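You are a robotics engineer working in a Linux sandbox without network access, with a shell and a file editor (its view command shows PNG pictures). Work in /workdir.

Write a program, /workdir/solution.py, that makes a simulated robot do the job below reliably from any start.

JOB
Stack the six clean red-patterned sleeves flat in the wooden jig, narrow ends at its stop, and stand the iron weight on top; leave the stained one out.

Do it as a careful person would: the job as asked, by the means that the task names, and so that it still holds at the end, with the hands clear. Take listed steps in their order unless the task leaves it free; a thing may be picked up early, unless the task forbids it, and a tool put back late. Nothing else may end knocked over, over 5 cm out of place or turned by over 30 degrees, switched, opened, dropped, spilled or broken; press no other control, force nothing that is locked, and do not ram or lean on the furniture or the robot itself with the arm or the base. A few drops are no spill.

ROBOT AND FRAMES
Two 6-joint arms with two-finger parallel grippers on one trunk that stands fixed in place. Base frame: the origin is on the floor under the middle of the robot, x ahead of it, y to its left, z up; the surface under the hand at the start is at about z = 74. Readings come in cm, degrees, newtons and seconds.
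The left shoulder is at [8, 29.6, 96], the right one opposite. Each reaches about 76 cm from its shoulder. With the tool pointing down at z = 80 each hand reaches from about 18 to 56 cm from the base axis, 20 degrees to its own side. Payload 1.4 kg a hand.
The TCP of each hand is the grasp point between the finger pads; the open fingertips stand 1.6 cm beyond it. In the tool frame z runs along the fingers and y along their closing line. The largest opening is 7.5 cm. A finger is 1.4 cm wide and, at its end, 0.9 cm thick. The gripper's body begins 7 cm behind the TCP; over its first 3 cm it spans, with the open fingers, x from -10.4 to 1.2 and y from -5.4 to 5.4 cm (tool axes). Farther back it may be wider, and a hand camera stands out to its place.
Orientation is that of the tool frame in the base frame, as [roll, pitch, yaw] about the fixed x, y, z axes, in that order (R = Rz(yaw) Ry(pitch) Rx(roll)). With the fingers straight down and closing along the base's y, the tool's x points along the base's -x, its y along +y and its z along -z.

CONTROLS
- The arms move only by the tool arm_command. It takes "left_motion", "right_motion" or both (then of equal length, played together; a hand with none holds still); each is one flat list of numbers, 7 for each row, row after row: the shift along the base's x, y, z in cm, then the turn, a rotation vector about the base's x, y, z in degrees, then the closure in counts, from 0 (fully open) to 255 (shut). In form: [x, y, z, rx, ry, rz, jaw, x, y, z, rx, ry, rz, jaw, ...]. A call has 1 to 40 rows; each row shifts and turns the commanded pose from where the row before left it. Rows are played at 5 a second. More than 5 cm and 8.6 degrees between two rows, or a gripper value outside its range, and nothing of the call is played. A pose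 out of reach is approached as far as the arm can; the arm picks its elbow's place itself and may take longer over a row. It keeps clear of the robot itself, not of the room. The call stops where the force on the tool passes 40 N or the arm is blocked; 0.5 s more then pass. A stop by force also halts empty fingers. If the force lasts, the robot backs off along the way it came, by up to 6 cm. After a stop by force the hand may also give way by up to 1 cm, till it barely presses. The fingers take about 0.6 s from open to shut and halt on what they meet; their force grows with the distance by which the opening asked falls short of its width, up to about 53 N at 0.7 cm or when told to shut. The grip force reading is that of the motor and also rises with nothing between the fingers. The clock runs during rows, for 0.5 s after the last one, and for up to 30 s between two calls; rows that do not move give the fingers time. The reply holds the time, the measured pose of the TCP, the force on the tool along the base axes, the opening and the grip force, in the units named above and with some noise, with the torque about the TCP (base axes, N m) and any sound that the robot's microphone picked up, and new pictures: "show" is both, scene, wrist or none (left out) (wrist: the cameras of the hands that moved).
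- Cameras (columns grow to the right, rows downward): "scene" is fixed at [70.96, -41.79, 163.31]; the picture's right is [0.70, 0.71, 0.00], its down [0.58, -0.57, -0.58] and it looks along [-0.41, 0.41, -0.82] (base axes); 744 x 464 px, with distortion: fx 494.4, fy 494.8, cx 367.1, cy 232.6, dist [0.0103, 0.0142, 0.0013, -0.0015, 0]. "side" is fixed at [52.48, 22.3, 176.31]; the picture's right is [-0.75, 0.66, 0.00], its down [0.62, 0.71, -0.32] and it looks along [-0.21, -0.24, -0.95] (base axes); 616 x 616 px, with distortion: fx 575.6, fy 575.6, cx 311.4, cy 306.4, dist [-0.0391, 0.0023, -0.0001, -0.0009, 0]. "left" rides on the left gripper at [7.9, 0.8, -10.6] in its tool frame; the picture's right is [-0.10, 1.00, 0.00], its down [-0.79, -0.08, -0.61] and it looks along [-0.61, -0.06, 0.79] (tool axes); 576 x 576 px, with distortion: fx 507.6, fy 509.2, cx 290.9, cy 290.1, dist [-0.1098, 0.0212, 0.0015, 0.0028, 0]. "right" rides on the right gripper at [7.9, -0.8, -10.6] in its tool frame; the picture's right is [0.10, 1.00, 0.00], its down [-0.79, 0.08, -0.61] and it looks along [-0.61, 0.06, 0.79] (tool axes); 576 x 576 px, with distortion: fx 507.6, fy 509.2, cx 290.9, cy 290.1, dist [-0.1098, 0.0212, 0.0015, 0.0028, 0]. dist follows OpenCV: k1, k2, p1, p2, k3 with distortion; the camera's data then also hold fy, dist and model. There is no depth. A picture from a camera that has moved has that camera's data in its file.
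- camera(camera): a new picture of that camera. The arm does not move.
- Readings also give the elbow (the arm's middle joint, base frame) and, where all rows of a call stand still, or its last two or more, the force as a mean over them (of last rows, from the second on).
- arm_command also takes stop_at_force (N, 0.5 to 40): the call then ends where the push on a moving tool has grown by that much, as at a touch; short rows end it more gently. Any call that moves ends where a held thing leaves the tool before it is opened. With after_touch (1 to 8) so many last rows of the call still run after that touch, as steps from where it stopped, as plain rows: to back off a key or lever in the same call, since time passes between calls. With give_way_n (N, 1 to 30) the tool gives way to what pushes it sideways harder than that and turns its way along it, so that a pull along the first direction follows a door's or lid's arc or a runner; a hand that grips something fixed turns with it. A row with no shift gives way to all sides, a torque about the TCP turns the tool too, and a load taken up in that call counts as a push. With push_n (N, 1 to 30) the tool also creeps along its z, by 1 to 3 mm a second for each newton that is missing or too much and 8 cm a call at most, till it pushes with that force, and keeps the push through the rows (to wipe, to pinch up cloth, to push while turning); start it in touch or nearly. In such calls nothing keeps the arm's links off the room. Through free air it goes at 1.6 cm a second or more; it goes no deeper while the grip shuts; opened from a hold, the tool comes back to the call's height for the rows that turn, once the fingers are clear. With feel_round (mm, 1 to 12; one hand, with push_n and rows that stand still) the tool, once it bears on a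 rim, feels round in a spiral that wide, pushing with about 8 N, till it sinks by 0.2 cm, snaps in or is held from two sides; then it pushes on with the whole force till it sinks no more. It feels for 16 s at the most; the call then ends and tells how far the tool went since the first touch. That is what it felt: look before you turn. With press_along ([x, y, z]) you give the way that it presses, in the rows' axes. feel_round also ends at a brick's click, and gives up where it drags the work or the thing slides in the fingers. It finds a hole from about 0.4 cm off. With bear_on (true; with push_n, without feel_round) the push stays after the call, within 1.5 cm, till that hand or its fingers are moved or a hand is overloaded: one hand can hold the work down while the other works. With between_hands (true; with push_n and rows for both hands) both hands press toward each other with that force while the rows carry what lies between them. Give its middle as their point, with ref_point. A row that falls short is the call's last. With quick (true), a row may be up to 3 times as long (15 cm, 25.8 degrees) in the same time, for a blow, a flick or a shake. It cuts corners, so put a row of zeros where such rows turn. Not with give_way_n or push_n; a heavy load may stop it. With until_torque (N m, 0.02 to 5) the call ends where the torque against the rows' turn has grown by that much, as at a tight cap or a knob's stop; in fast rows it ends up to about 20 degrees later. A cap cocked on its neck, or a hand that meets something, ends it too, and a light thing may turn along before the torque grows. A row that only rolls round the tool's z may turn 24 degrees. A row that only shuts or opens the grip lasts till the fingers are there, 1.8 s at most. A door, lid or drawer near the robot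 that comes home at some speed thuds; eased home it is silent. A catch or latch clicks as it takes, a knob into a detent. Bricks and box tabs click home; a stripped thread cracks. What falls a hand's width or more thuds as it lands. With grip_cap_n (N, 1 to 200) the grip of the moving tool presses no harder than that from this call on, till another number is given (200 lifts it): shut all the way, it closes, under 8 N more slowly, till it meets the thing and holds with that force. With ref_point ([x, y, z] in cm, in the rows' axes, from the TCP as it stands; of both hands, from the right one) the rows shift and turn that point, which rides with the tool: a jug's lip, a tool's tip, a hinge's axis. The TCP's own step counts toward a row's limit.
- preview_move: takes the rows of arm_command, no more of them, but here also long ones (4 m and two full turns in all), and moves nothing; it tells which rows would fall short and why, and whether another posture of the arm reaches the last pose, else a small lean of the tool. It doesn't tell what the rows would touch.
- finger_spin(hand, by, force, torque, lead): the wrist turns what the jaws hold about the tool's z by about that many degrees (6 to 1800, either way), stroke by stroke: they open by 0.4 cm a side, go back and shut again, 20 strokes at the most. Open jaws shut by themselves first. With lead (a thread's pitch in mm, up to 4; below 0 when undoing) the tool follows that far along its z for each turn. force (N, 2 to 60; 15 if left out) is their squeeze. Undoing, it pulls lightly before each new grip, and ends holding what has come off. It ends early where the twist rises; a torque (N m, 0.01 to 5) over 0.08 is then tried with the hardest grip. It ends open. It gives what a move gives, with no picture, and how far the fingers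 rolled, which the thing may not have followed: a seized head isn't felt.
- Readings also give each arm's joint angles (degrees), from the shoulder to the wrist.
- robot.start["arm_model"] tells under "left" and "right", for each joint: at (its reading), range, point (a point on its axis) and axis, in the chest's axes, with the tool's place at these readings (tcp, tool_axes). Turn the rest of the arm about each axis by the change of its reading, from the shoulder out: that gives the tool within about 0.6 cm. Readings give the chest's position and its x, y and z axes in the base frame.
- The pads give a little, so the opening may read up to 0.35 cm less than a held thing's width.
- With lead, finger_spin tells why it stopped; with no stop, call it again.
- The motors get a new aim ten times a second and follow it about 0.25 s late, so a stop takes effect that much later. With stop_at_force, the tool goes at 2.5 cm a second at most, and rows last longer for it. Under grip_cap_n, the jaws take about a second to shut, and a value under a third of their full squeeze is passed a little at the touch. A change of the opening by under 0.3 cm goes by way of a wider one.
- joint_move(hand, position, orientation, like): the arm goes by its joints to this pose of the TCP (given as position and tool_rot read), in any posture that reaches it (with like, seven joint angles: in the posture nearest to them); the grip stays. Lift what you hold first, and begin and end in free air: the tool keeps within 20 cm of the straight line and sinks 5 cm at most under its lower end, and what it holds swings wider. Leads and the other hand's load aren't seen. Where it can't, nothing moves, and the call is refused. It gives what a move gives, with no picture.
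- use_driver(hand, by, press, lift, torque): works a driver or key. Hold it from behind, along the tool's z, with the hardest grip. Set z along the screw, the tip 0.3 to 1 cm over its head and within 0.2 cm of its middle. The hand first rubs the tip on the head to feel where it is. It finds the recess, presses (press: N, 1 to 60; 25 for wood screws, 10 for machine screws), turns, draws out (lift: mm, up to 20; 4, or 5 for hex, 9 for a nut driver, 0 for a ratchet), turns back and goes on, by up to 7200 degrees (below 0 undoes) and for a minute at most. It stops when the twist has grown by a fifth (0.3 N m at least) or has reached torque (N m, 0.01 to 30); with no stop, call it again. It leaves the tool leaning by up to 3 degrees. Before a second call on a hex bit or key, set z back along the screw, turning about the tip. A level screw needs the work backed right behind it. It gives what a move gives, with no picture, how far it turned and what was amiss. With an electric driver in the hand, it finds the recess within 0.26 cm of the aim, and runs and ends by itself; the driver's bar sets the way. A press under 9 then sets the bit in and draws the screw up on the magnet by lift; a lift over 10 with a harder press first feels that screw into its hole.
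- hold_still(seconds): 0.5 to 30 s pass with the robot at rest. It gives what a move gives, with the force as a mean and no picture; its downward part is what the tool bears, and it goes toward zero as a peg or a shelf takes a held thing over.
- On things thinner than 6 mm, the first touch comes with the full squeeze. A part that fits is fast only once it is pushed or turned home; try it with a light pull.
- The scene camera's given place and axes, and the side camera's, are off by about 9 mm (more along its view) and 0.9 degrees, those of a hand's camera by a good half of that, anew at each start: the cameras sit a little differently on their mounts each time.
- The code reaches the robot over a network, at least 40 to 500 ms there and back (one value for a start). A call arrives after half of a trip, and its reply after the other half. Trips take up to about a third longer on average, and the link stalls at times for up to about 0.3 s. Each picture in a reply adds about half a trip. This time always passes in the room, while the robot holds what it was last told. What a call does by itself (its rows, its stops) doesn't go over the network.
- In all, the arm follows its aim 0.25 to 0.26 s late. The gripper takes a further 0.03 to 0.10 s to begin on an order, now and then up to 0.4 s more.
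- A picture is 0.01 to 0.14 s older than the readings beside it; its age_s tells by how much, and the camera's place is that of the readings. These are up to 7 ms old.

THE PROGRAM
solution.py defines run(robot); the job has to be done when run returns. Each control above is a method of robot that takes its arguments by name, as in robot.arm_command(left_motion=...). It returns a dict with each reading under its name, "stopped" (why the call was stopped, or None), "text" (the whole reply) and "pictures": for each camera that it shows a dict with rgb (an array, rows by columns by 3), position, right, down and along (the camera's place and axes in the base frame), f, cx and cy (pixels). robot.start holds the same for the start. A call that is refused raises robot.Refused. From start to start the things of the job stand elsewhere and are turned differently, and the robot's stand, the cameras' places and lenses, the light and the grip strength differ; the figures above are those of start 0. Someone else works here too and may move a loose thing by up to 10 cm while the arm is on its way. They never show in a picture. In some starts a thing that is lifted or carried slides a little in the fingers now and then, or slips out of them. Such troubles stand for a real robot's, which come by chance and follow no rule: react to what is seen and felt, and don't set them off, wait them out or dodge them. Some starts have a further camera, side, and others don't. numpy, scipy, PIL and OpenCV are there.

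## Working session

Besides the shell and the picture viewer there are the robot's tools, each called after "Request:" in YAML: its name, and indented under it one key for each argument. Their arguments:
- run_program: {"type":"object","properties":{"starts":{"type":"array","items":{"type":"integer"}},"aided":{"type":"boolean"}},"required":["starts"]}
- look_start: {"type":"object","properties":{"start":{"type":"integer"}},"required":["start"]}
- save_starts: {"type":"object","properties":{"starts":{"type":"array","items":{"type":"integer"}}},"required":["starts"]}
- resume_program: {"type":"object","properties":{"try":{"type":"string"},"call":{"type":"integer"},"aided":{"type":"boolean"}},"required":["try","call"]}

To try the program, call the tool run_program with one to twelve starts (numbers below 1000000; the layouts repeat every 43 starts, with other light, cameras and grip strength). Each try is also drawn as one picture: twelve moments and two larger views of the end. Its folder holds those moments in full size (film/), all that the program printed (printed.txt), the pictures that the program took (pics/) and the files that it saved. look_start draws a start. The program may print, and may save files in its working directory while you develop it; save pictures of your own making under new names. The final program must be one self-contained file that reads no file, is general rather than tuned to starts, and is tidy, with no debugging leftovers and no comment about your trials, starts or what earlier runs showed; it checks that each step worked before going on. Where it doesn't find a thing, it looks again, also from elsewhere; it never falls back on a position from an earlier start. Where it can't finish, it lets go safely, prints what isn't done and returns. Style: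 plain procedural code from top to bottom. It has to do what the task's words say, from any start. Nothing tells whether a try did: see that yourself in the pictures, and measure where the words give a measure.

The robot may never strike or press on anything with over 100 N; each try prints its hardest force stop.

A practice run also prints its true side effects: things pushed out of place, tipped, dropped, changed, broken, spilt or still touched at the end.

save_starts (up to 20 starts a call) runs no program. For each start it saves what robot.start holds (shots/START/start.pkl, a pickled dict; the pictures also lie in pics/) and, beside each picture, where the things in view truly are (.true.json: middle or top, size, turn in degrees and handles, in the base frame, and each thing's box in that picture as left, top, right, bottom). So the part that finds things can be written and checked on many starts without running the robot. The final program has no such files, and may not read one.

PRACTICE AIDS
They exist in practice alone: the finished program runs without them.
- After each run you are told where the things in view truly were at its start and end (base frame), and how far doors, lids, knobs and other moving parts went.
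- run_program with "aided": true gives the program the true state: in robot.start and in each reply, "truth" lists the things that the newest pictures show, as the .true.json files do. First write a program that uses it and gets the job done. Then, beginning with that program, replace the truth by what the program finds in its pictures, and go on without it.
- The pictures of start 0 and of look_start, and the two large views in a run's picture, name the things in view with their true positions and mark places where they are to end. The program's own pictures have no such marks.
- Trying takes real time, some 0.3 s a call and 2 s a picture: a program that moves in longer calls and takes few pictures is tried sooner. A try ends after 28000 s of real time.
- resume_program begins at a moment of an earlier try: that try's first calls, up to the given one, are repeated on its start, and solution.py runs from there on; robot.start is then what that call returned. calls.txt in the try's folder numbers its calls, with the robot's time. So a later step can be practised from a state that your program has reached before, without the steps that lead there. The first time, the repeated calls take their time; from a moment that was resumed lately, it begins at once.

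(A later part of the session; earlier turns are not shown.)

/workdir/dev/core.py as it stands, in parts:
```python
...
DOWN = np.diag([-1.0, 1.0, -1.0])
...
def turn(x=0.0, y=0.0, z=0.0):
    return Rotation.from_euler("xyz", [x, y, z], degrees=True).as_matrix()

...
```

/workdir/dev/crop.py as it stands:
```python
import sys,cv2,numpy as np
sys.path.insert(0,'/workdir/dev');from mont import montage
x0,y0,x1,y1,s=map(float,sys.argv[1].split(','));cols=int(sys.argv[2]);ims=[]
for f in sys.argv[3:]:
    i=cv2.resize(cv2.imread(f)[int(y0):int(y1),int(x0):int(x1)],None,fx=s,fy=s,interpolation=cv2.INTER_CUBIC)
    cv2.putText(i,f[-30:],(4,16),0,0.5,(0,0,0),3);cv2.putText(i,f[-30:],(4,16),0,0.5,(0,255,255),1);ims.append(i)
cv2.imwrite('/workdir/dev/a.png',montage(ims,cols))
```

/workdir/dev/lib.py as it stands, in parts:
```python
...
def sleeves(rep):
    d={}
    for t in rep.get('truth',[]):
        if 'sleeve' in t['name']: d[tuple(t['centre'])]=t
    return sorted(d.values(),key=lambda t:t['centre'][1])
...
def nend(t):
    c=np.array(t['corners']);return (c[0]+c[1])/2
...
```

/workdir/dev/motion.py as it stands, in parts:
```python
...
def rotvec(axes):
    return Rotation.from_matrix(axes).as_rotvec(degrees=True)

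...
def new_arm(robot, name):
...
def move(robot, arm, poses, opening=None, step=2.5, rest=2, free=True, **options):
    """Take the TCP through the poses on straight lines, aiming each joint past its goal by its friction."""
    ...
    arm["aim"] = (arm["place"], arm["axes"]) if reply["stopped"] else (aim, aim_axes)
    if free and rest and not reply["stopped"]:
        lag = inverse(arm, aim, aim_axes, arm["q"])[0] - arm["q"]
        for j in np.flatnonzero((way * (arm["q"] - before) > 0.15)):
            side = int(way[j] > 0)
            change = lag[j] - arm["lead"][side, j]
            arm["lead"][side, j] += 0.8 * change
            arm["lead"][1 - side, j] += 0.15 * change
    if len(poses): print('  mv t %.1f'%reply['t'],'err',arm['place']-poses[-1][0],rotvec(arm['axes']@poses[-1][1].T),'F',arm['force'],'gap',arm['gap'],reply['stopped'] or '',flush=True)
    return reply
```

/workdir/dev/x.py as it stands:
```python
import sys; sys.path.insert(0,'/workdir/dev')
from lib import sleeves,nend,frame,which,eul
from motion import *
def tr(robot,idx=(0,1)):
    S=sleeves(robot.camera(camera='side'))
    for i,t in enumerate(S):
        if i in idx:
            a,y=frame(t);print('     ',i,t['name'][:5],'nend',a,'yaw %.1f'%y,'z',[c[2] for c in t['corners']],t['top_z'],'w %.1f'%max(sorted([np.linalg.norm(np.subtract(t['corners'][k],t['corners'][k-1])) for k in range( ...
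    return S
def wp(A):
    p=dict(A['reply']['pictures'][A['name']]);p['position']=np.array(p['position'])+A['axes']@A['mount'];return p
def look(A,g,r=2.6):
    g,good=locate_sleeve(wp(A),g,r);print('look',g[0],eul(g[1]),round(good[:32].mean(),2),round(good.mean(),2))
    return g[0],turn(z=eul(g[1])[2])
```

View /workdir/dev/a.png

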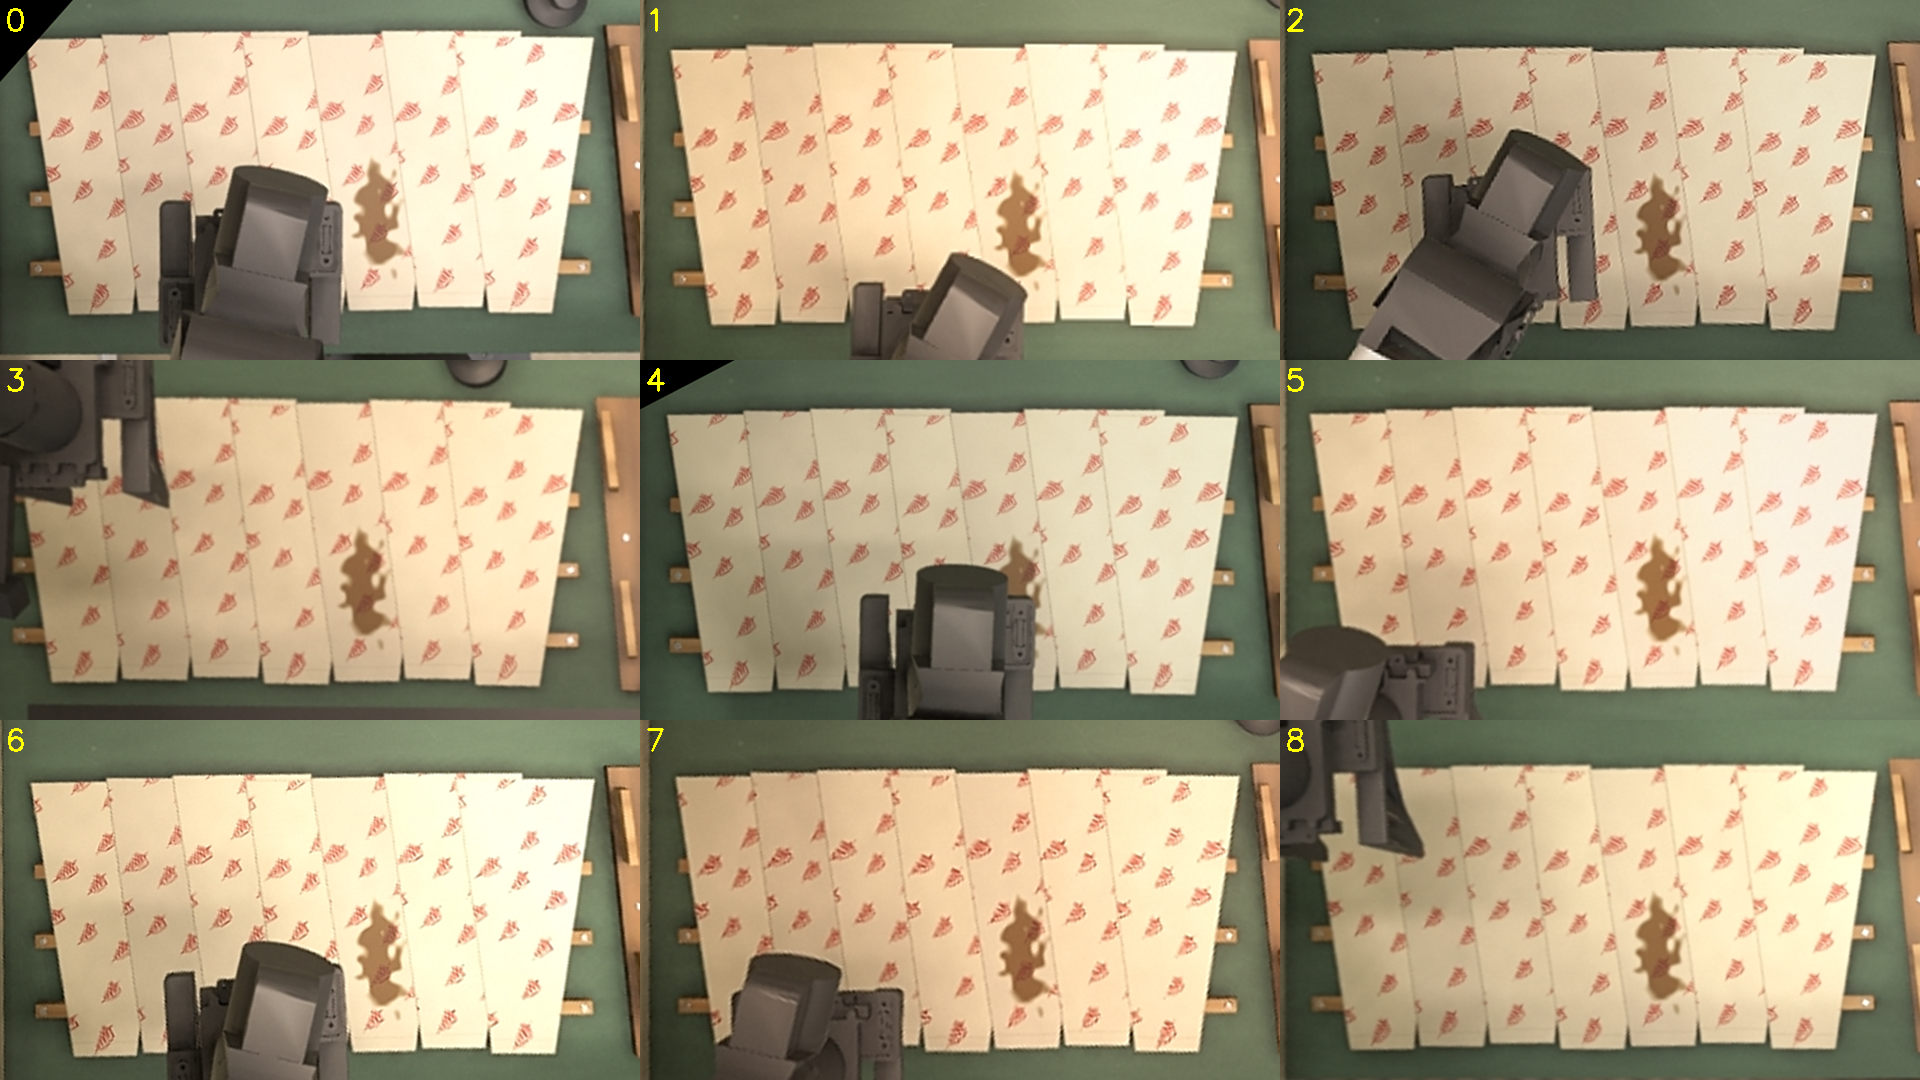

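```bash
cd /workdir && sed -i 's/^    if len(poses): print/    if len(poses) and VERB[0]: print/; s/^LOG=\[\]/VERB=[1]/' dev/motion.py && cat > solution.py <<'E'
import sys; sys.path.insert(0,'/workdir/dev')
from x import *
def run(robot):
    A=new_arm(robot,'right');VERB[0]=0
    S=sleeves(robot.start);p0=nend(S[0])+[-1.1,-1.0,.8]
    J=p0+[0.8,-15.6,0]
    for k in (0,1):
        p=nend(S[k])+[-1.1,-1.0,.8];p[0]=p0[0]
        P=lambda x,y,z,R=np.eye(3),g=0,p=p:(p+np.array([x,y,z])-R@DOWN@np.array([0,-g/2,1.6]),R@DOWN)
        tip=lambda g,p=p:A['place']+A['axes']@np.array([0,-g/2,1.6])-p
        R=turn(x=43 if k==0 else 47,z=-14);g=2.6;x=14.5
        move(robot,A,[P(x,-6,6,R,g),P(x,-6,2,R,g)],g)
        move(robot,A,[P(x,-6,-1.3,R,g)],step=1,free=False,show='wrist')
        z=tip(g)[2];print('table',tip(g))
        move(robot,A,[P(x,-6,z+.3,R,g)])
        move(robot,A,[P(x+.2,-3.4,z+.3,R,g)],step=.6,free=False,show='wrist');print(tip(g));tr(robot,(0,1,2))
        move(robot,A,[],0,rest=4,show='wrist');print(A['gap'],tip(0));S=tr(robot,(0,1,2))
        t=tip(0)
        move(robot,A,[P(t[0],t[1],3,R),P(t[0],t[1]-2,10,R),P(15.5,11,12,R,p=J)],show='wrist');tr(robot,(0,1,2))
        R2=turn(x=50,z=-14)
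        for y,z in ((7,9.5),(3,7),(0,4.5),(-1.5,2),(-2.5,1),(-4.2,.8)):
            move(robot,A,[P(15.5,y,z,R2,p=J)],step=1.2,rest=1,show='wrist');print(tip(0,J));tr(robot,(0,1)[:k+1])
        move(robot,A,[],1.5,rest=3,show='wrist');tr(robot,(0,1)[:k+1])
        move(robot,A,[P(15.5,-6.7,.8,R2,p=J),P(15.5,-7.5,6,R2,p=J)],step=1.2,show='both');S=tr(robot,(0,1,2))
E
```

```text
(no output)
```

Request:
run_program:
  starts: [1]
  aided: true

```text
start 1: the program ran to its end; ended at 63 s after 50 calls; force stops 0; side effects: none; picture: runs/023_start1/film.png
truly, at the start (base frame, cm): red-patterned sleeve middle [43.4, 39.2, 75.0]; red-patterned sleeve middle [43.7, 31.9, 75.0]; red-patterned sleeve middle [44.0, 25.1, 75.0]; red-patterned sleeve middle [43.4, 17.9, 75.0]; red-patterned sleeve middle [44.0, 3.9, 75.0]; red-patterned sleeve middle [43.4, -3.2, 75.0]; round iron weight middle [63.7, -15.8, 76.3], turned -60.0 degrees; red locking key middle [33.5, -37.0, 75.0], turned -83.0 degrees; steel printing frame middle [36.0, -54.5, 74.9], turned -90.0 degrees; red locking key middle [41.5, -37.0, 75.0], turned -98.0 degrees; stained red-patterned sleeve middle [43.7, 11.1, 75.0]; spit picture block middle [52.8, -41.5, 75.2], turned -2.0 degrees; letter r block middle [52.8, -48.0, 75.2], turned -96.0 degrees; letter a block middle [52.8, -35.0, 75.2], turned -87.0 degrees; letter a block middle [60.5, -46.1, 75.2], turned 88.0 degrees; letter o block middle [60.5, -40.6, 75.2], turned -85.0 degrees
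truly, at the end (base frame, cm): red-patterned sleeve middle [43.4, 39.2, 75.0]; red-patterned sleeve middle [43.7, 31.9, 75.0]; red-patterned sleeve middle [44.0, 25.1, 75.0]; red-patterned sleeve middle [43.4, 17.9, 75.0]; red-patterned sleeve middle [44.8, 5.7, 75.0]; red-patterned sleeve middle [44.5, -0.1, 75.0]; round iron weight middle [63.7, -15.8, 76.3], turned -60.0 degrees; letter a block middle [52.8, -35.0, 75.2], turned -87.0 degrees; red locking key middle [33.5, -37.0, 75.0], turned -83.0 degrees; spit picture block middle [52.8, -41.5, 75.2], turned -2.0 degrees; letter m block middle [60.5, -35.0, 75.2], turned -94.0 degrees; letter o block middle [60.5, -40.6, 75.2], turned -85.0 degrees; letter r block middle [52.8, -48.0, 75.2], turned -96.0 degrees; letter a block middle [60.5, -46.1, 75.2], turned 88.0 degrees; stained red-patterned sleeve middle [44.0, 11.7, 75.0]; steel printing frame middle [36.0, -54.5, 74.9], turned -90.0 degrees
. 11. 75.] yaw 0.6 z [75.0, 75.0, 75.0, 75.1] 75.1 w 12.0
table [14.81 -5.84 -0.87]
[14.9  -3.43 -0.5 ]
      0 red-p nend [30.95 -0.1  75.8 ] yaw -2.4 z [75.8, 74.9, 75.0, 75.8] 75.8 w 12.0
      1 red-p nend [31.1  6.1 75. ] yaw -2.4 z [75.0, 74.9, 75.0, 75.0] 75.3 w 12.0
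      2 stain nend [30.3 11.5 75. ] yaw 0.3 z [75.0, 75.0, 74.9, 75.1] 75.1 w 11.9
0.0 [15.15 -2.58  0.43]
      0 red-p nend [30.85  0.9  75.05] yaw -4.1 z [75.0, 75.0, 75.1, 75.1] 75.1 w 12.0
      1 red-p nend [31.1   6.3  75.05] yaw -2.4 z [75.0, 75.0, 75.1, 75.1] 75.1 w 12.0
      2 stain nend [30.35 11.6  75.  ] yaw 0.4 z [75.0, 75.0, 75.0, 75.1] 75.1 w 12.0
      0 red-p nend [30.8   0.9  75.05] yaw -4.1 z [75.0, 75.0, 75.1, 75.1] 75.1 w 12.0
      1 red-p nend [31.1   6.3  75.05] yaw -2.4 z [75.0, 75.0, 75.1, 75.1] 75.1 w 12.0
      2 stain nend [30.35 11.6  75.  ] yaw 0.4 z [75.0, 75.0, 75.0, 75.1] 75.1 w 12.0
[15.54  7.12  9.51]
      0 red-p nend [30.8   0.9  75.05] yaw -4.1 z [75.0, 75.0, 75.1, 75.1] 75.1 w 12.0
      1 red-p nend [31.1   6.3  75.05] yaw -2.4 z [75.0, 75.0, 75.1, 75.1] 75.1 w 12.0
[15.6   2.99  7.04]
      0 red-p nend [30.8   0.9  75.05] yaw -4.1 z [75.0, 75.0, 75.1, 75.1] 75.1 w 12.0
      1 red-p nend [31.1   6.3  75.05] yaw -2.4 z [75.0, 75.0, 75.1, 75.1] 75.1 w 12.0
[15.49  0.08  4.57]
      0 red-p nend [30.8   0.9  75.05] yaw -4.1 z [75.0, 75.0, 75.1, 75.1] 75.1 w 12.0
      1 red-p nend [31.1   6.3  75.05] yaw -2.4 z [75.0, 75.0, 75.1, 75.1] 75.1 w 12.0
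[15.57 -1.54  1.95]
      0 red-p nend [30.8   0.9  75.05] yaw -4.1 z [75.0, 75.0, 75.1, 75.1] 75.1 w 12.0
      1 red-p nend [31.1   6.3  75.05] yaw -2.4 z [75.0, 75.0, 75.1, 75.1] 75.1 w 12.0
[15.57 -2.49  1.07]
      0 red-p nend [30.8   0.9  75.05] yaw -4.1 z [75.0, 75.0, 75.1, 75.1] 75.1 w 12.0
      1 red-p nend [31.1   6.3  75.05] yaw -2.4 z [75.0, 75.0, 75.1, 75.1] 75.1 w 12.0
[15.48 -4.32  0.86]
      0 red-p nend [30.8   0.9  75.05] yaw -4.1 z [75.0, 75.0, 75.1, 75.1] 75.1 w 12.0
      1 red-p nend [31.1   6.3  75.05] yaw -2.4 z [75.0, 75.0, 75.1, 75.1] 75.1 w 12.0
      0 red-p nend [30.8   0.9  75.05] yaw -4.1 z [75.0, 75.0, 75.1, 75.1] 75.1 w 12.0
      1 red-p nend [31.1   6.3  75.05] yaw -2.4 z [75.0, 75.0, 75.1, 75.1] 75.1 w 12.0
      0 red-p nend [30.8   0.9  75.05] yaw -4.1 z [75.0, 75.0, 75.1, 75.1] 75.1 w 12.0
      1 red-p nend [31.1   6.3  75.05] yaw -2.4 z [75.0, 75.0, 75.1, 75.1] 75.1 w 12.0
      2 stain nend [30.35 11.6  75.  ] yaw 0.4 z [75.0, 75.0, 75.0, 75.1] 75.1 w 12.0
```

```bash
cd /workdir/runs/023_start1; head -42 printed.txt | cut -c1-110; cd pics; python3 /workdir/dev/crop.py 130,240,310,420,1.75 6 $(ls *side.png | tail -n +3)
```

```text
table [14.46 -5.97 -1.04]
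[14.93 -3.44 -0.5 ]
      0 red-p nend [29.7 -2.6 75. ] yaw -1.5 z [75.0, 75.0, 75.0, 75.1] 75.1 w 12.0
      1 red-p nend [30.3  4.  75. ] yaw -0.2 z [75.0, 75.0, 75.0, 75.1] 75.1 w 12.0
      2 stain nend [30. 11. 75.] yaw 0.6 z [75.0, 75.0, 75.0, 75.1] 75.1 w 12.0
0.0 [15.24 -2.45  0.42]
      0 red-p nend [29.75 -2.6  75.  ] yaw -1.1 z [75.0, 75.0, 75.0, 75.1] 75.1 w 12.0
      1 red-p nend [30.3  4.1 75. ] yaw -0.4 z [75.0, 75.0, 75.0, 75.1] 75.1 w 12.0
      2 stain nend [30. 11. 75.] yaw 0.6 z [75.0, 75.0, 75.0, 75.1] 75.1 w 12.0
      0 red-p nend [29.75 -2.6  75.  ] yaw -1.1 z [75.0, 75.0, 75.0, 75.1] 75.1 w 12.0
      1 red-p nend [30.3  4.1 75. ] yaw -0.4 z [75.0, 75.0, 75.0, 75.1] 75.1 w 12.0
      2 stain nend [30. 11. 75.] yaw 0.6 z [75.0, 75.0, 75.0, 75.1] 75.1 w 12.0
[15.48  6.94  9.47]
      0 red-p nend [29.75 -2.6  75.  ] yaw -1.1 z [75.0, 75.0, 75.0, 75.1] 75.1 w 12.0
[15.49  3.01  7.13]
      0 red-p nend [29.75 -2.6  75.  ] yaw -1.1 z [75.0, 75.0, 75.0, 75.1] 75.1 w 12.0
[15.45  0.06  4.54]
      0 red-p nend [29.75 -2.6  75.  ] yaw -1.1 z [75.0, 75.0, 75.0, 75.1] 75.1 w 12.0
[15.67 -1.51  1.98]
      0 red-p nend [29.75 -2.6  75.  ] yaw -1.1 z [75.0, 75.0, 75.0, 75.1] 75.1 w 12.0
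[15.51 -2.5   1.04]
      0 red-p nend [29.75 -2.6  75.  ] yaw -1.1 z [75.0, 75.0, 75.0, 75.1] 75.1 w 12.0
[15.56 -4.31  0.82]
      0 red-p nend [29.75 -2.6  75.  ] yaw -1.1 z [75.0, 75.0, 75.0, 75.1] 75.1 w 12.0
      0 red-p nend [29.75 -2.6  75.  ] yaw -1.1 z [75.0, 75.0, 75.0, 75.1] 75.1 w 12.0
      0 red-p nend [29.75 -2.6  75.  ] yaw -1.1 z [75.0, 75.0, 75.0, 75.1] 75.1 w 12.0
      1 red-p nend [30.3  4.1 75. ] yaw -0.4 z [75.0, 75.0, 75.0, 75.1] 75.1 w 12.0
      2 stain nend [30. 11. 75.] yaw 0.6 z [75.0, 75.0, 75.0, 75.1] 75.1 w 12.0
table [14.81 -5.84 -0.87]
[14.9  -3.43 -0.5 ]
      0 red-p nend [30.95 -0.1  75.8 ] yaw -2.4 z [75.8, 74.9, 75.0, 75.8] 75.8 w 12.0
      1 red-p nend [31.1  6.1 75. ] yaw -2.4 z [75.0, 74.9, 75.0, 75.0] 75.3 w 12.0
      2 stain nend [30.3 11.5 75. ] yaw 0.3 z [75.0, 75.0, 74.9, 75.1] 75.1 w 11.9
0.0 [15.15 -2.58  0.43]
      0 red-p nend [30.85  0.9  75.05] yaw -4.1 z [75.0, 75.0, 75.1, 75.1] 75.1 w 12.0
      1 red-p nend [31.1   6.3  75.05] yaw -2.4 z [75.0, 75.0, 75.1, 75.1] 75.1 w 12.0
      2 stain nend [30.35 11.6  75.  ] yaw 0.4 z [75.0, 75.0, 75.0, 75.1] 75.1 w 12.0
      0 red-p nend [30.8   0.9  75.05] yaw -4.1 z [75.0, 75.0, 75.1, 75.1] 75.1 w 12.0
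      1 red-p nend [31.1   6.3  75.05] yaw -2.4 z [75.0, 75.0, 75.1, 75.1] 75.1 w 12.0
      2 stain nend [30.35 11.6  75.  ] yaw 0.4 z [75.0, 75.0, 75.0, 75.1] 75.1 w 12.0
[15.54  7.12  9.51]
      0 red-p nend [30.8   0.9  75.05] yaw -4.1 z [75.0, 75.0, 75.1, 75.1] 75.1 w 12.0
```

View /workdir/dev/a.png

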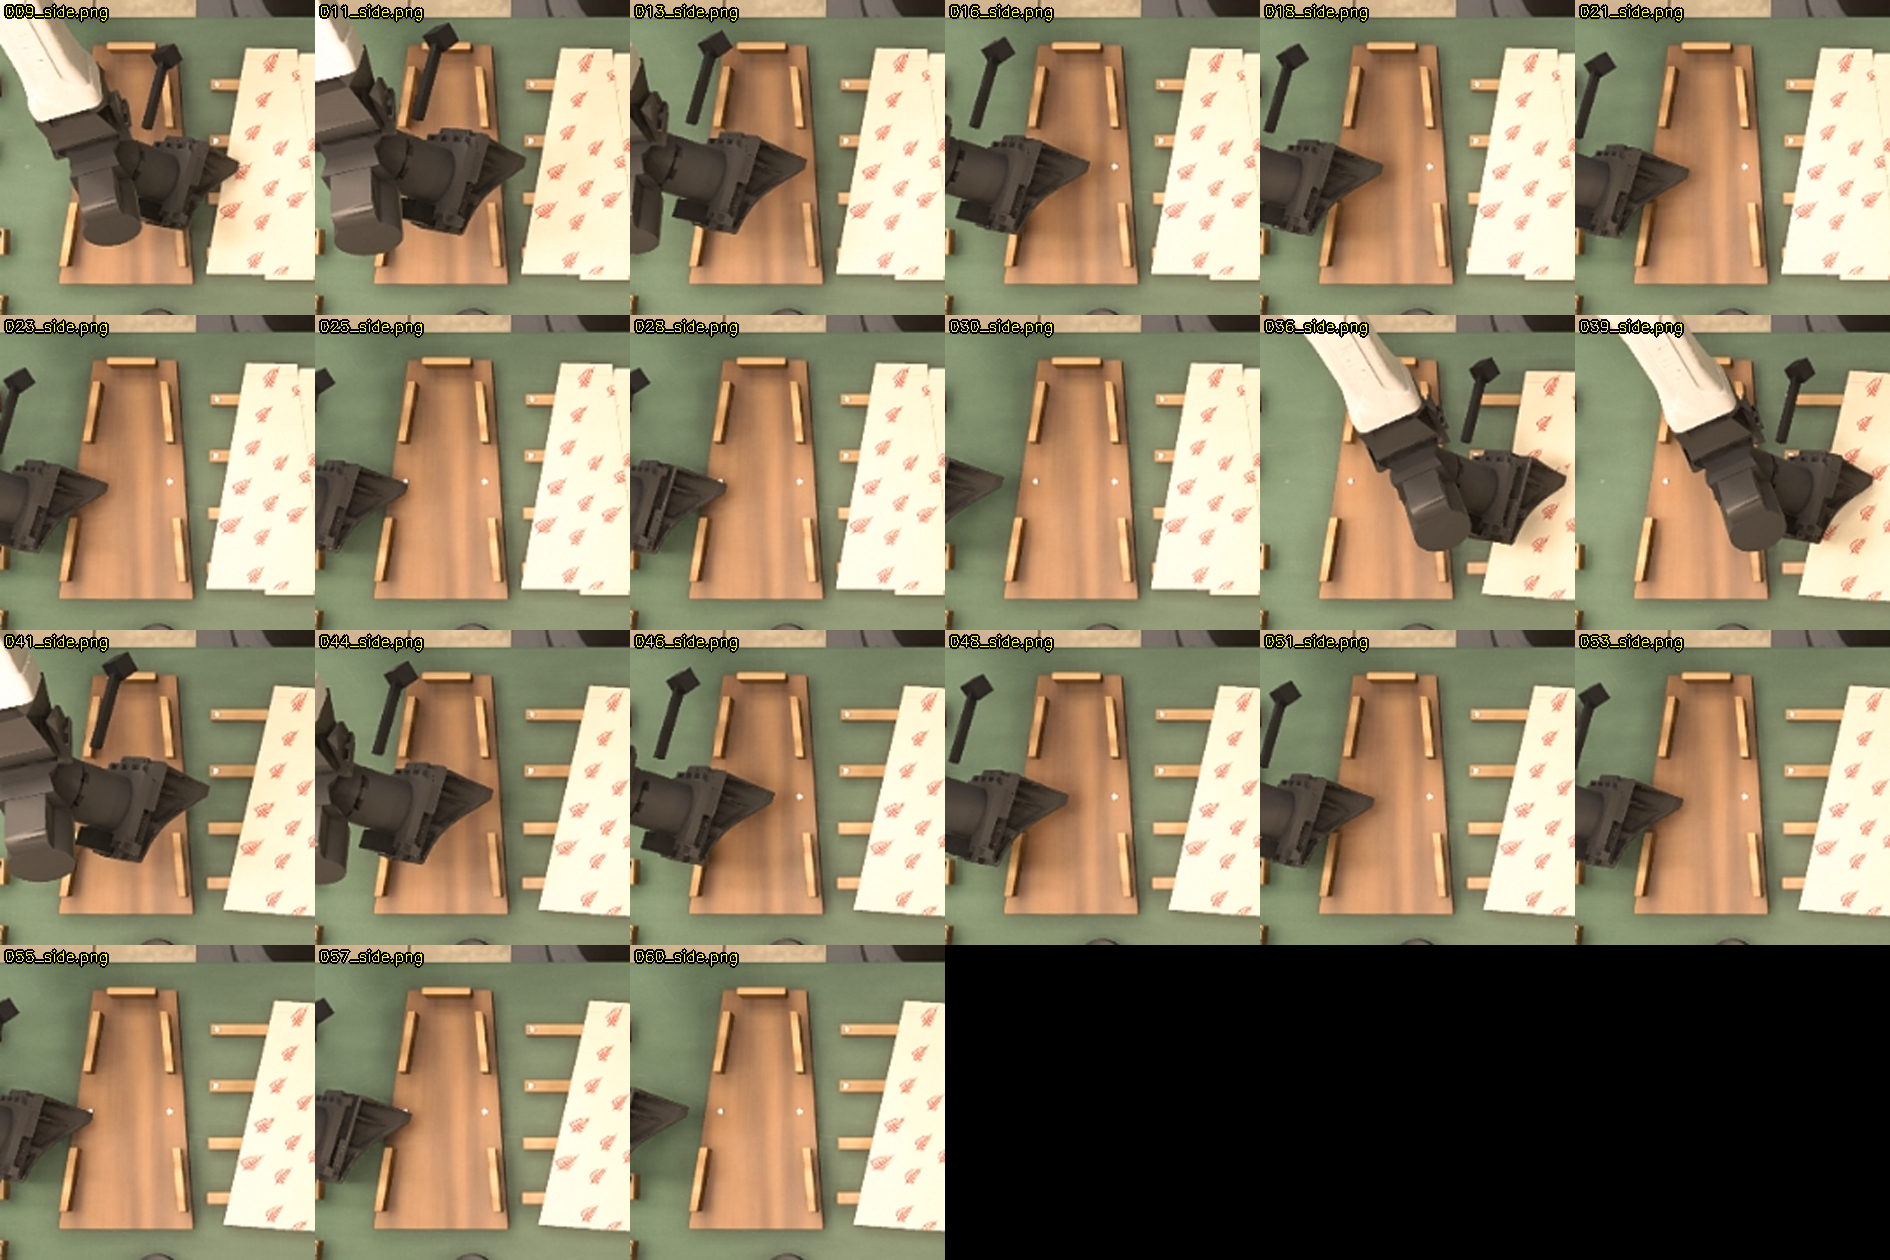

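```bash
cd /workdir/runs; ls 023_start1/pics/*right.png | head -6; python3 /workdir/dev/crop.py 170,160,400,330,2.7 3 023_start1/pics/003_right.png 023_start1/pics/005_right.png 023_start1/pics/008_right.png 022_start1/pics/006_right.png 022_start1/pics/007_right.png 022_start1/pics/010_right.png 022_start1/pics/031_right.png 022_start1/pics/032_right.png 022_start1/pics/035_right.png
```

```text
023_start1/pics/000_right.png
023_start1/pics/002_right.png
023_start1/pics/005_right.png
023_start1/pics/007_right.png
023_start1/pics/010_right.png
023_start1/pics/012_right.png[ WARN:0@0.023] global loadsave.cpp:275 findDecoder imread_('023_start1/pics/003_right.png'): can't open/read file: check file path/integrity
Traceback (most recent call last):
  File "/workdir/dev/crop.py", line 5, in <module>
    i=cv2.resize(cv2.imread(f)[int(y0):int(y1),int(x0):int(x1)],None,fx=s,fy=s,interpolation=cv2.INTER_CUBIC)
                 ~~~~~~~~~~~~~^^^^^^^^^^^^^^^^^^^^^^^^^^^^^^^^^
TypeError: 'NoneType' object is not subscriptable
```

View /workdir/dev/a.png

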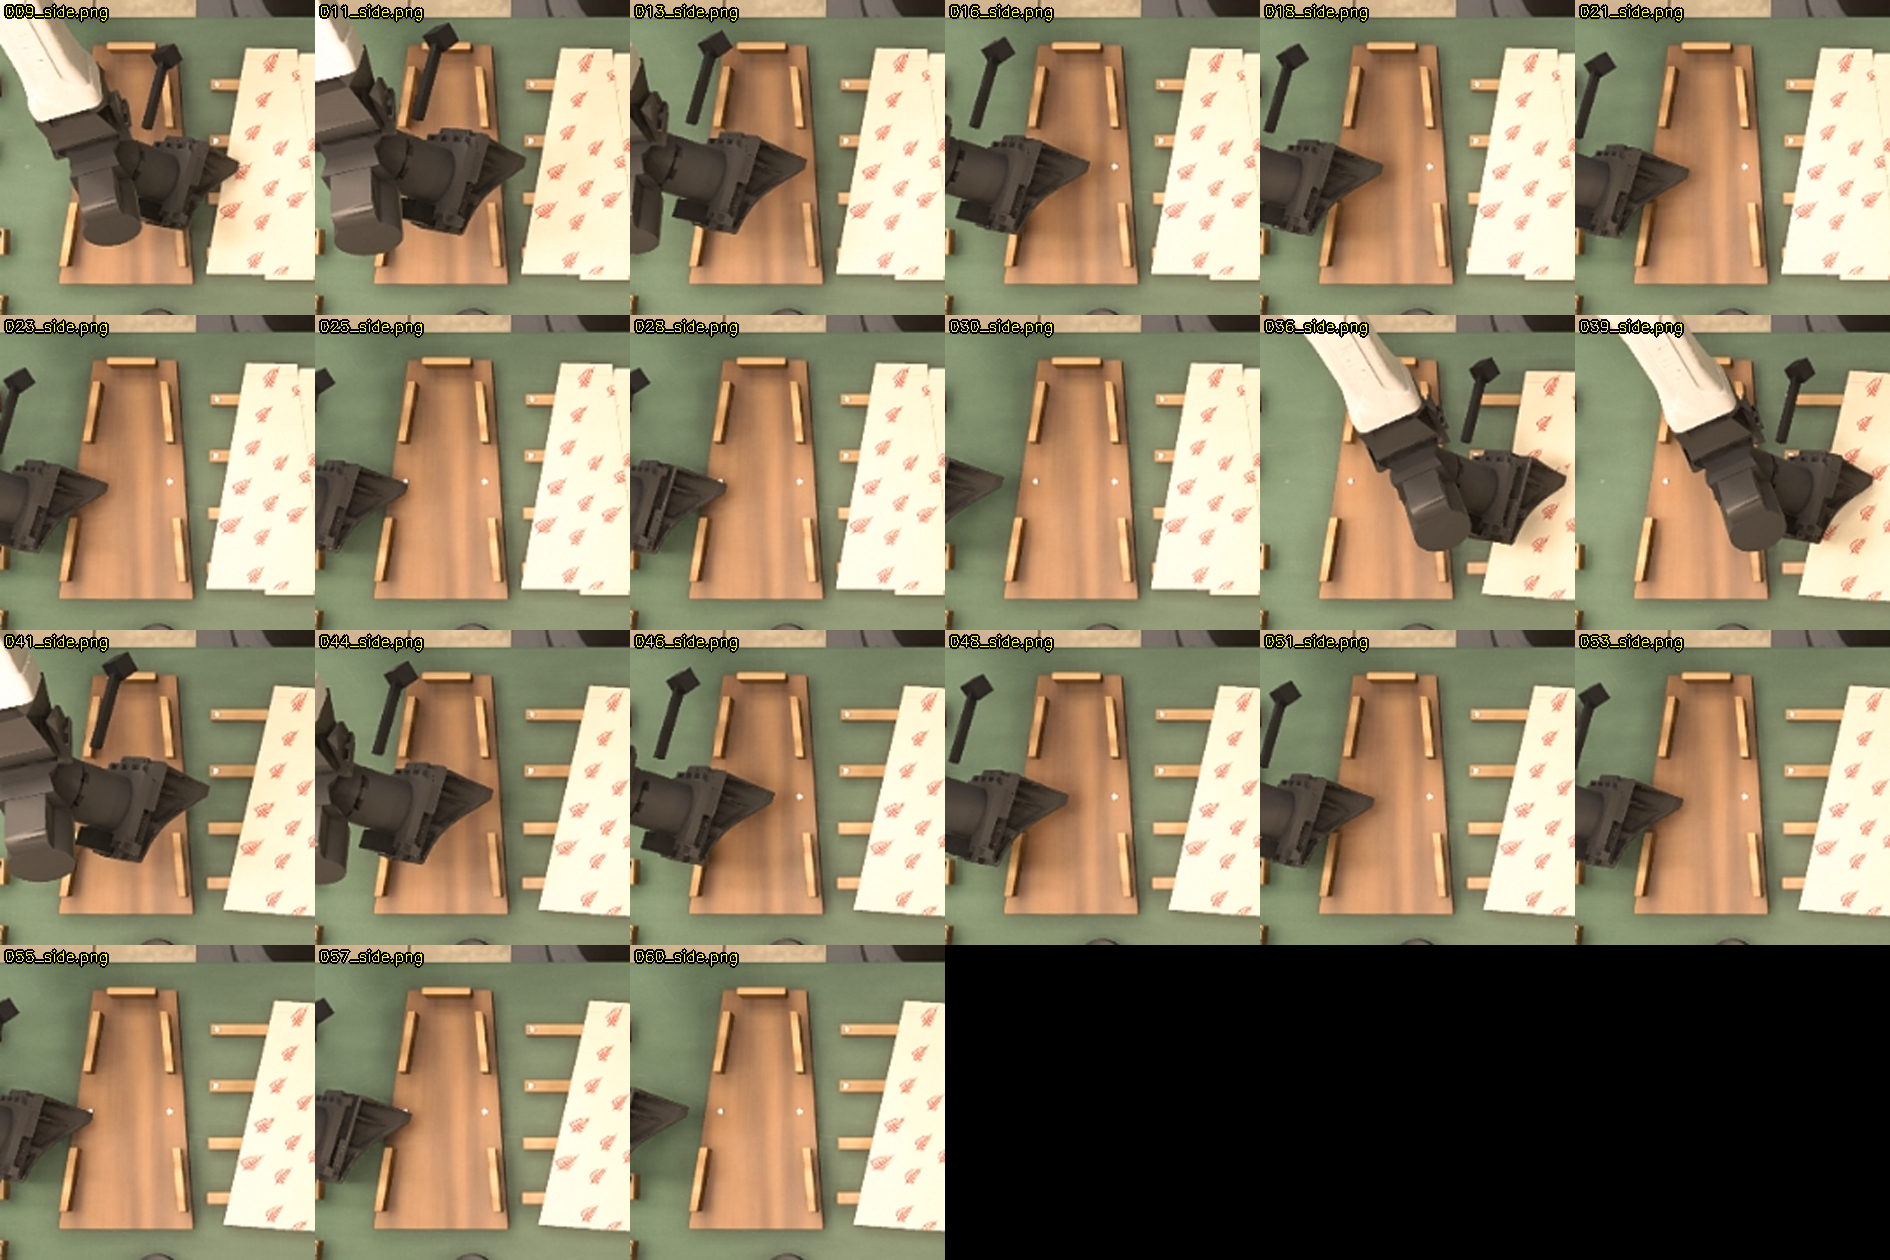

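```bash
cd /workdir/runs; python3 /workdir/dev/crop.py 170,160,400,330,2.7 3 023_start1/pics/002_right.png 023_start1/pics/005_right.png 023_start1/pics/007_right.png 022_start1/pics/006_right.png 022_start1/pics/007_right.png 022_start1/pics/010_right.png 022_start1/pics/031_right.png 022_start1/pics/032_right.png 022_start1/pics/035_right.png
```

```text
(no output)
```

View /workdir/dev/a.png

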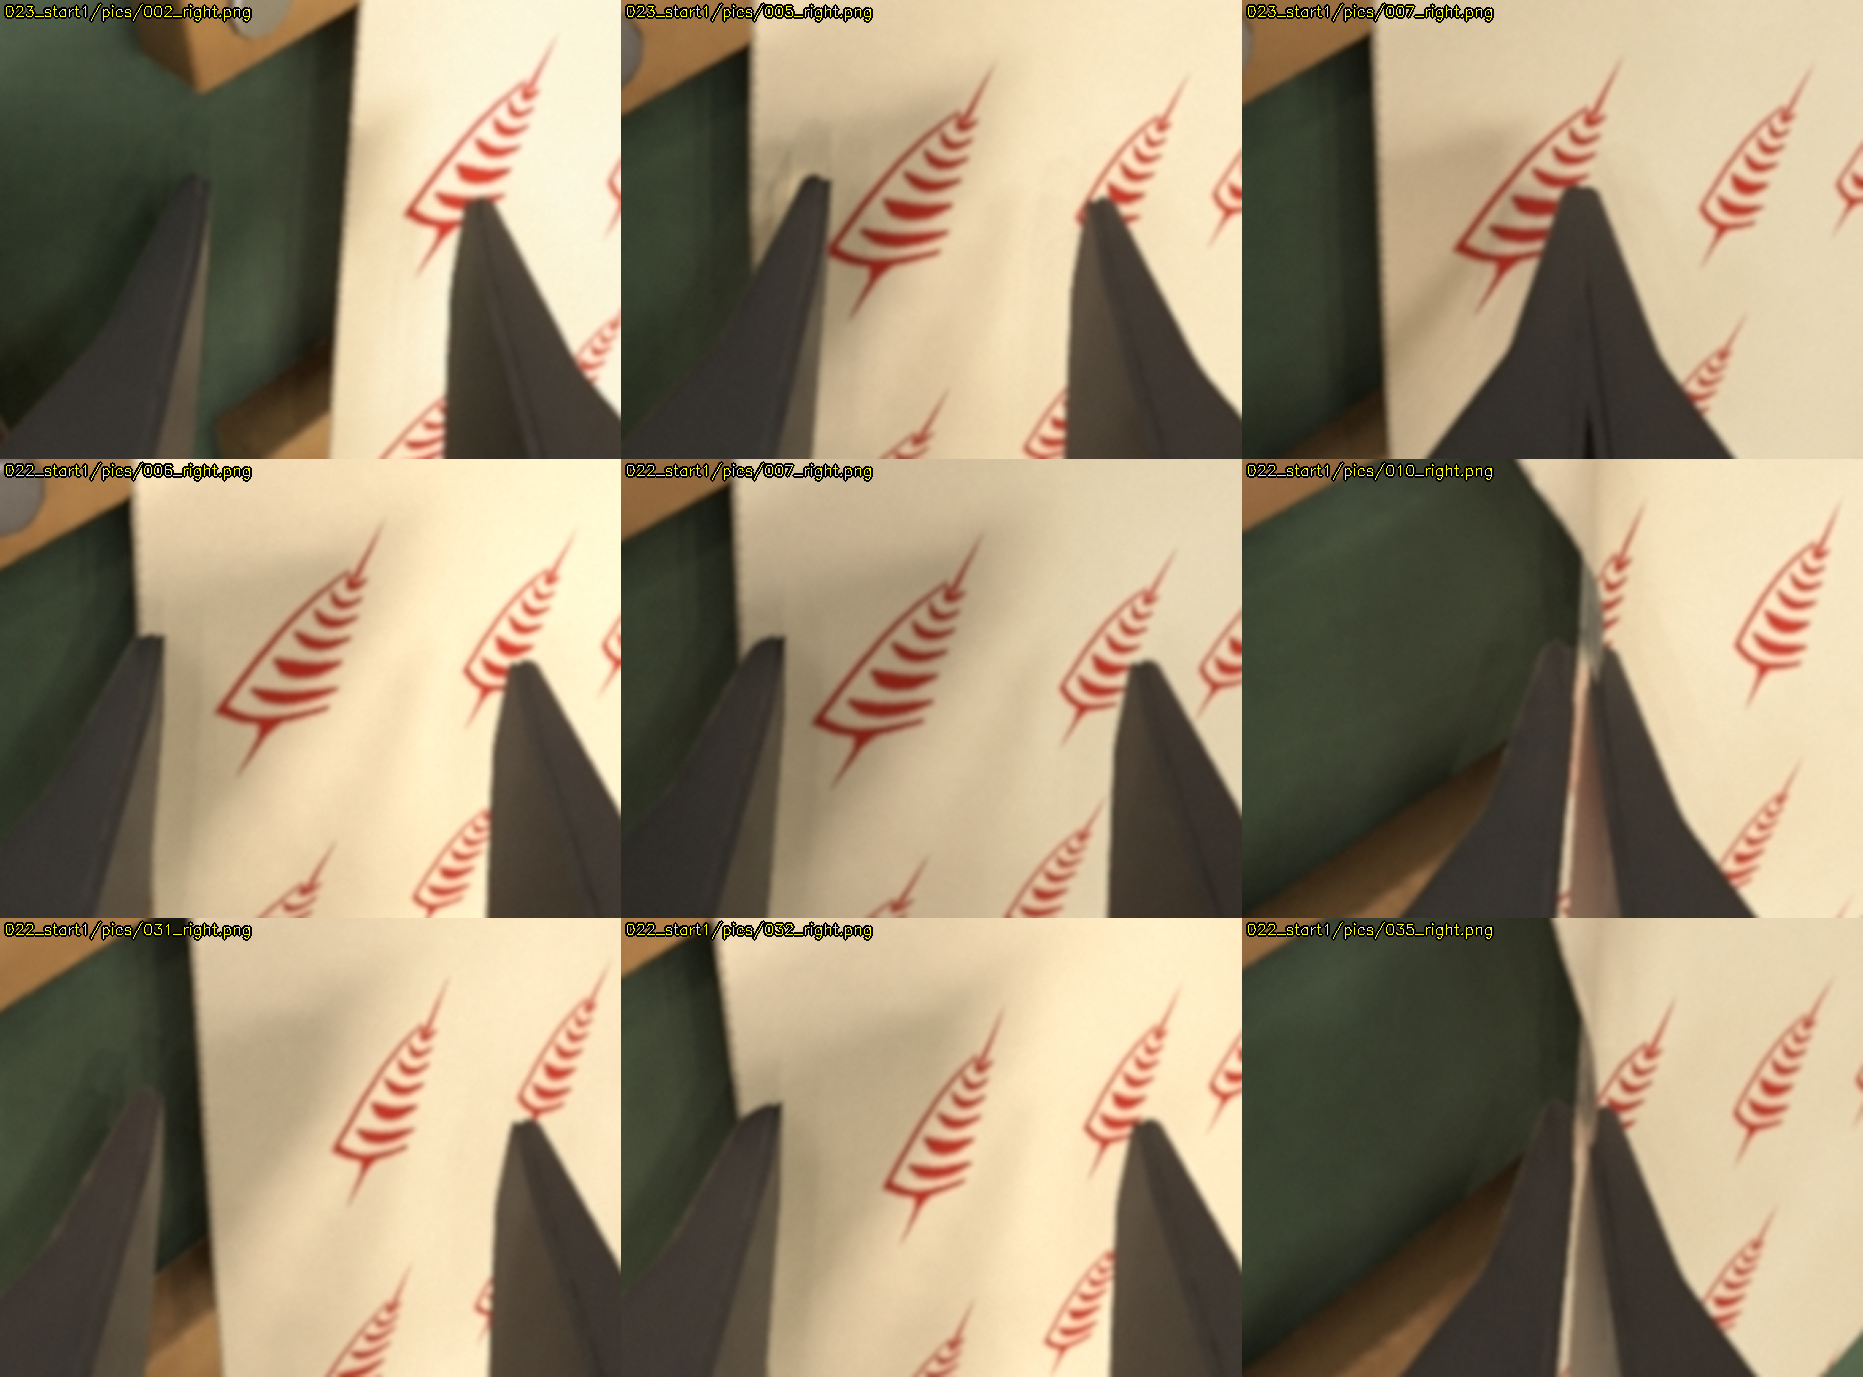

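```bash
cd /workdir
cat > solution.py <<'E'
import sys; sys.path.insert(0,'/workdir/dev')
from x import *
def run(robot):
    A=new_arm(robot,'right');VERB[0]=0
    S=sleeves(robot.start);p0=nend(S[0])+[-1.1,-1.0,.8]
    J=p0+[0.8,-15.6,0]
    p=p0.copy()
    P=lambda x,y,z,R=np.eye(3),g=0,p=p:(p+np.array([x,y,z])-R@DOWN@np.array([0,-g/2,1.6]),R@DOWN)
    tip=lambda g,p=p:A['place']+A['axes']@np.array([0,-g/2,1.6])-p
    R=turn(x=43,z=-14);g=2.6;x=14.5;R2=turn(x=50,z=-14)
    move(robot,A,[P(x,-6,6,R,g)],g)
    hs=[.15,0,-.15,-.3,.25,.05]
    for h in hs:
        p[1]=S[0]['centre'][1]+.15-1
        move(robot,A,[P(x,-5.6,1.5,R,g)],g)
        move(robot,A,[P(x,-5.6,-1.3,R,g)],step=1,free=False)
        z=tip(g)[2];print('H',h,'table',tip(g),A['force'])
        move(robot,A,[P(x,-5.6,z+h,R,g),P(x+.3,-3.3,z+h,R,g)],step=.6,free=False,show='wrist');print(' slid',tip(g)-[0,0,z],A['force'],rotvec(A['axes']@(R@DOWN).T))
        move(robot,A,[],0,rest=4,show='wrist');print(' gap',A['gap'],tip(0)-[0,0,z]);tr(robot,(0,))
        t=tip(0)
        if h==hs[-1]: break
        move(robot,A,[P(t[0],t[1],1.5,R),P(t[0]-.4,t[1]-1,1.5,R)],step=1)
        move(robot,A,[],g,rest=2)
        move(robot,A,[P(x,-6.5,1.5,R,g)]);S=tr(robot,(0,1))
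    if A['gap']<.05: return
    move(robot,A,[P(t[0],t[1],3,R),P(t[0],t[1]-2,10,R),P(15.5,11,12,R,p=J)],show='wrist');tr(robot,(0,1,2))
    for y,z in ((7,9.5),(3,7),(0,4.5),(-1.5,2),(-2.5,1),(-4.2,.8)):
        move(robot,A,[P(15.5,y,z,R2,p=J)],step=1.2,rest=1,show='wrist');print(tip(0,J));tr(robot,(0,))
    move(robot,A,[],1.5,rest=3,show='wrist');tr(robot,(0,))
    move(robot,A,[P(15.5,-6.7,.8,R2,p=J),P(15.5,-7.5,6,R2,p=J)],step=1.2,show='both');S=tr(robot,(0,1,2))
E
```

```text
(no output)
```

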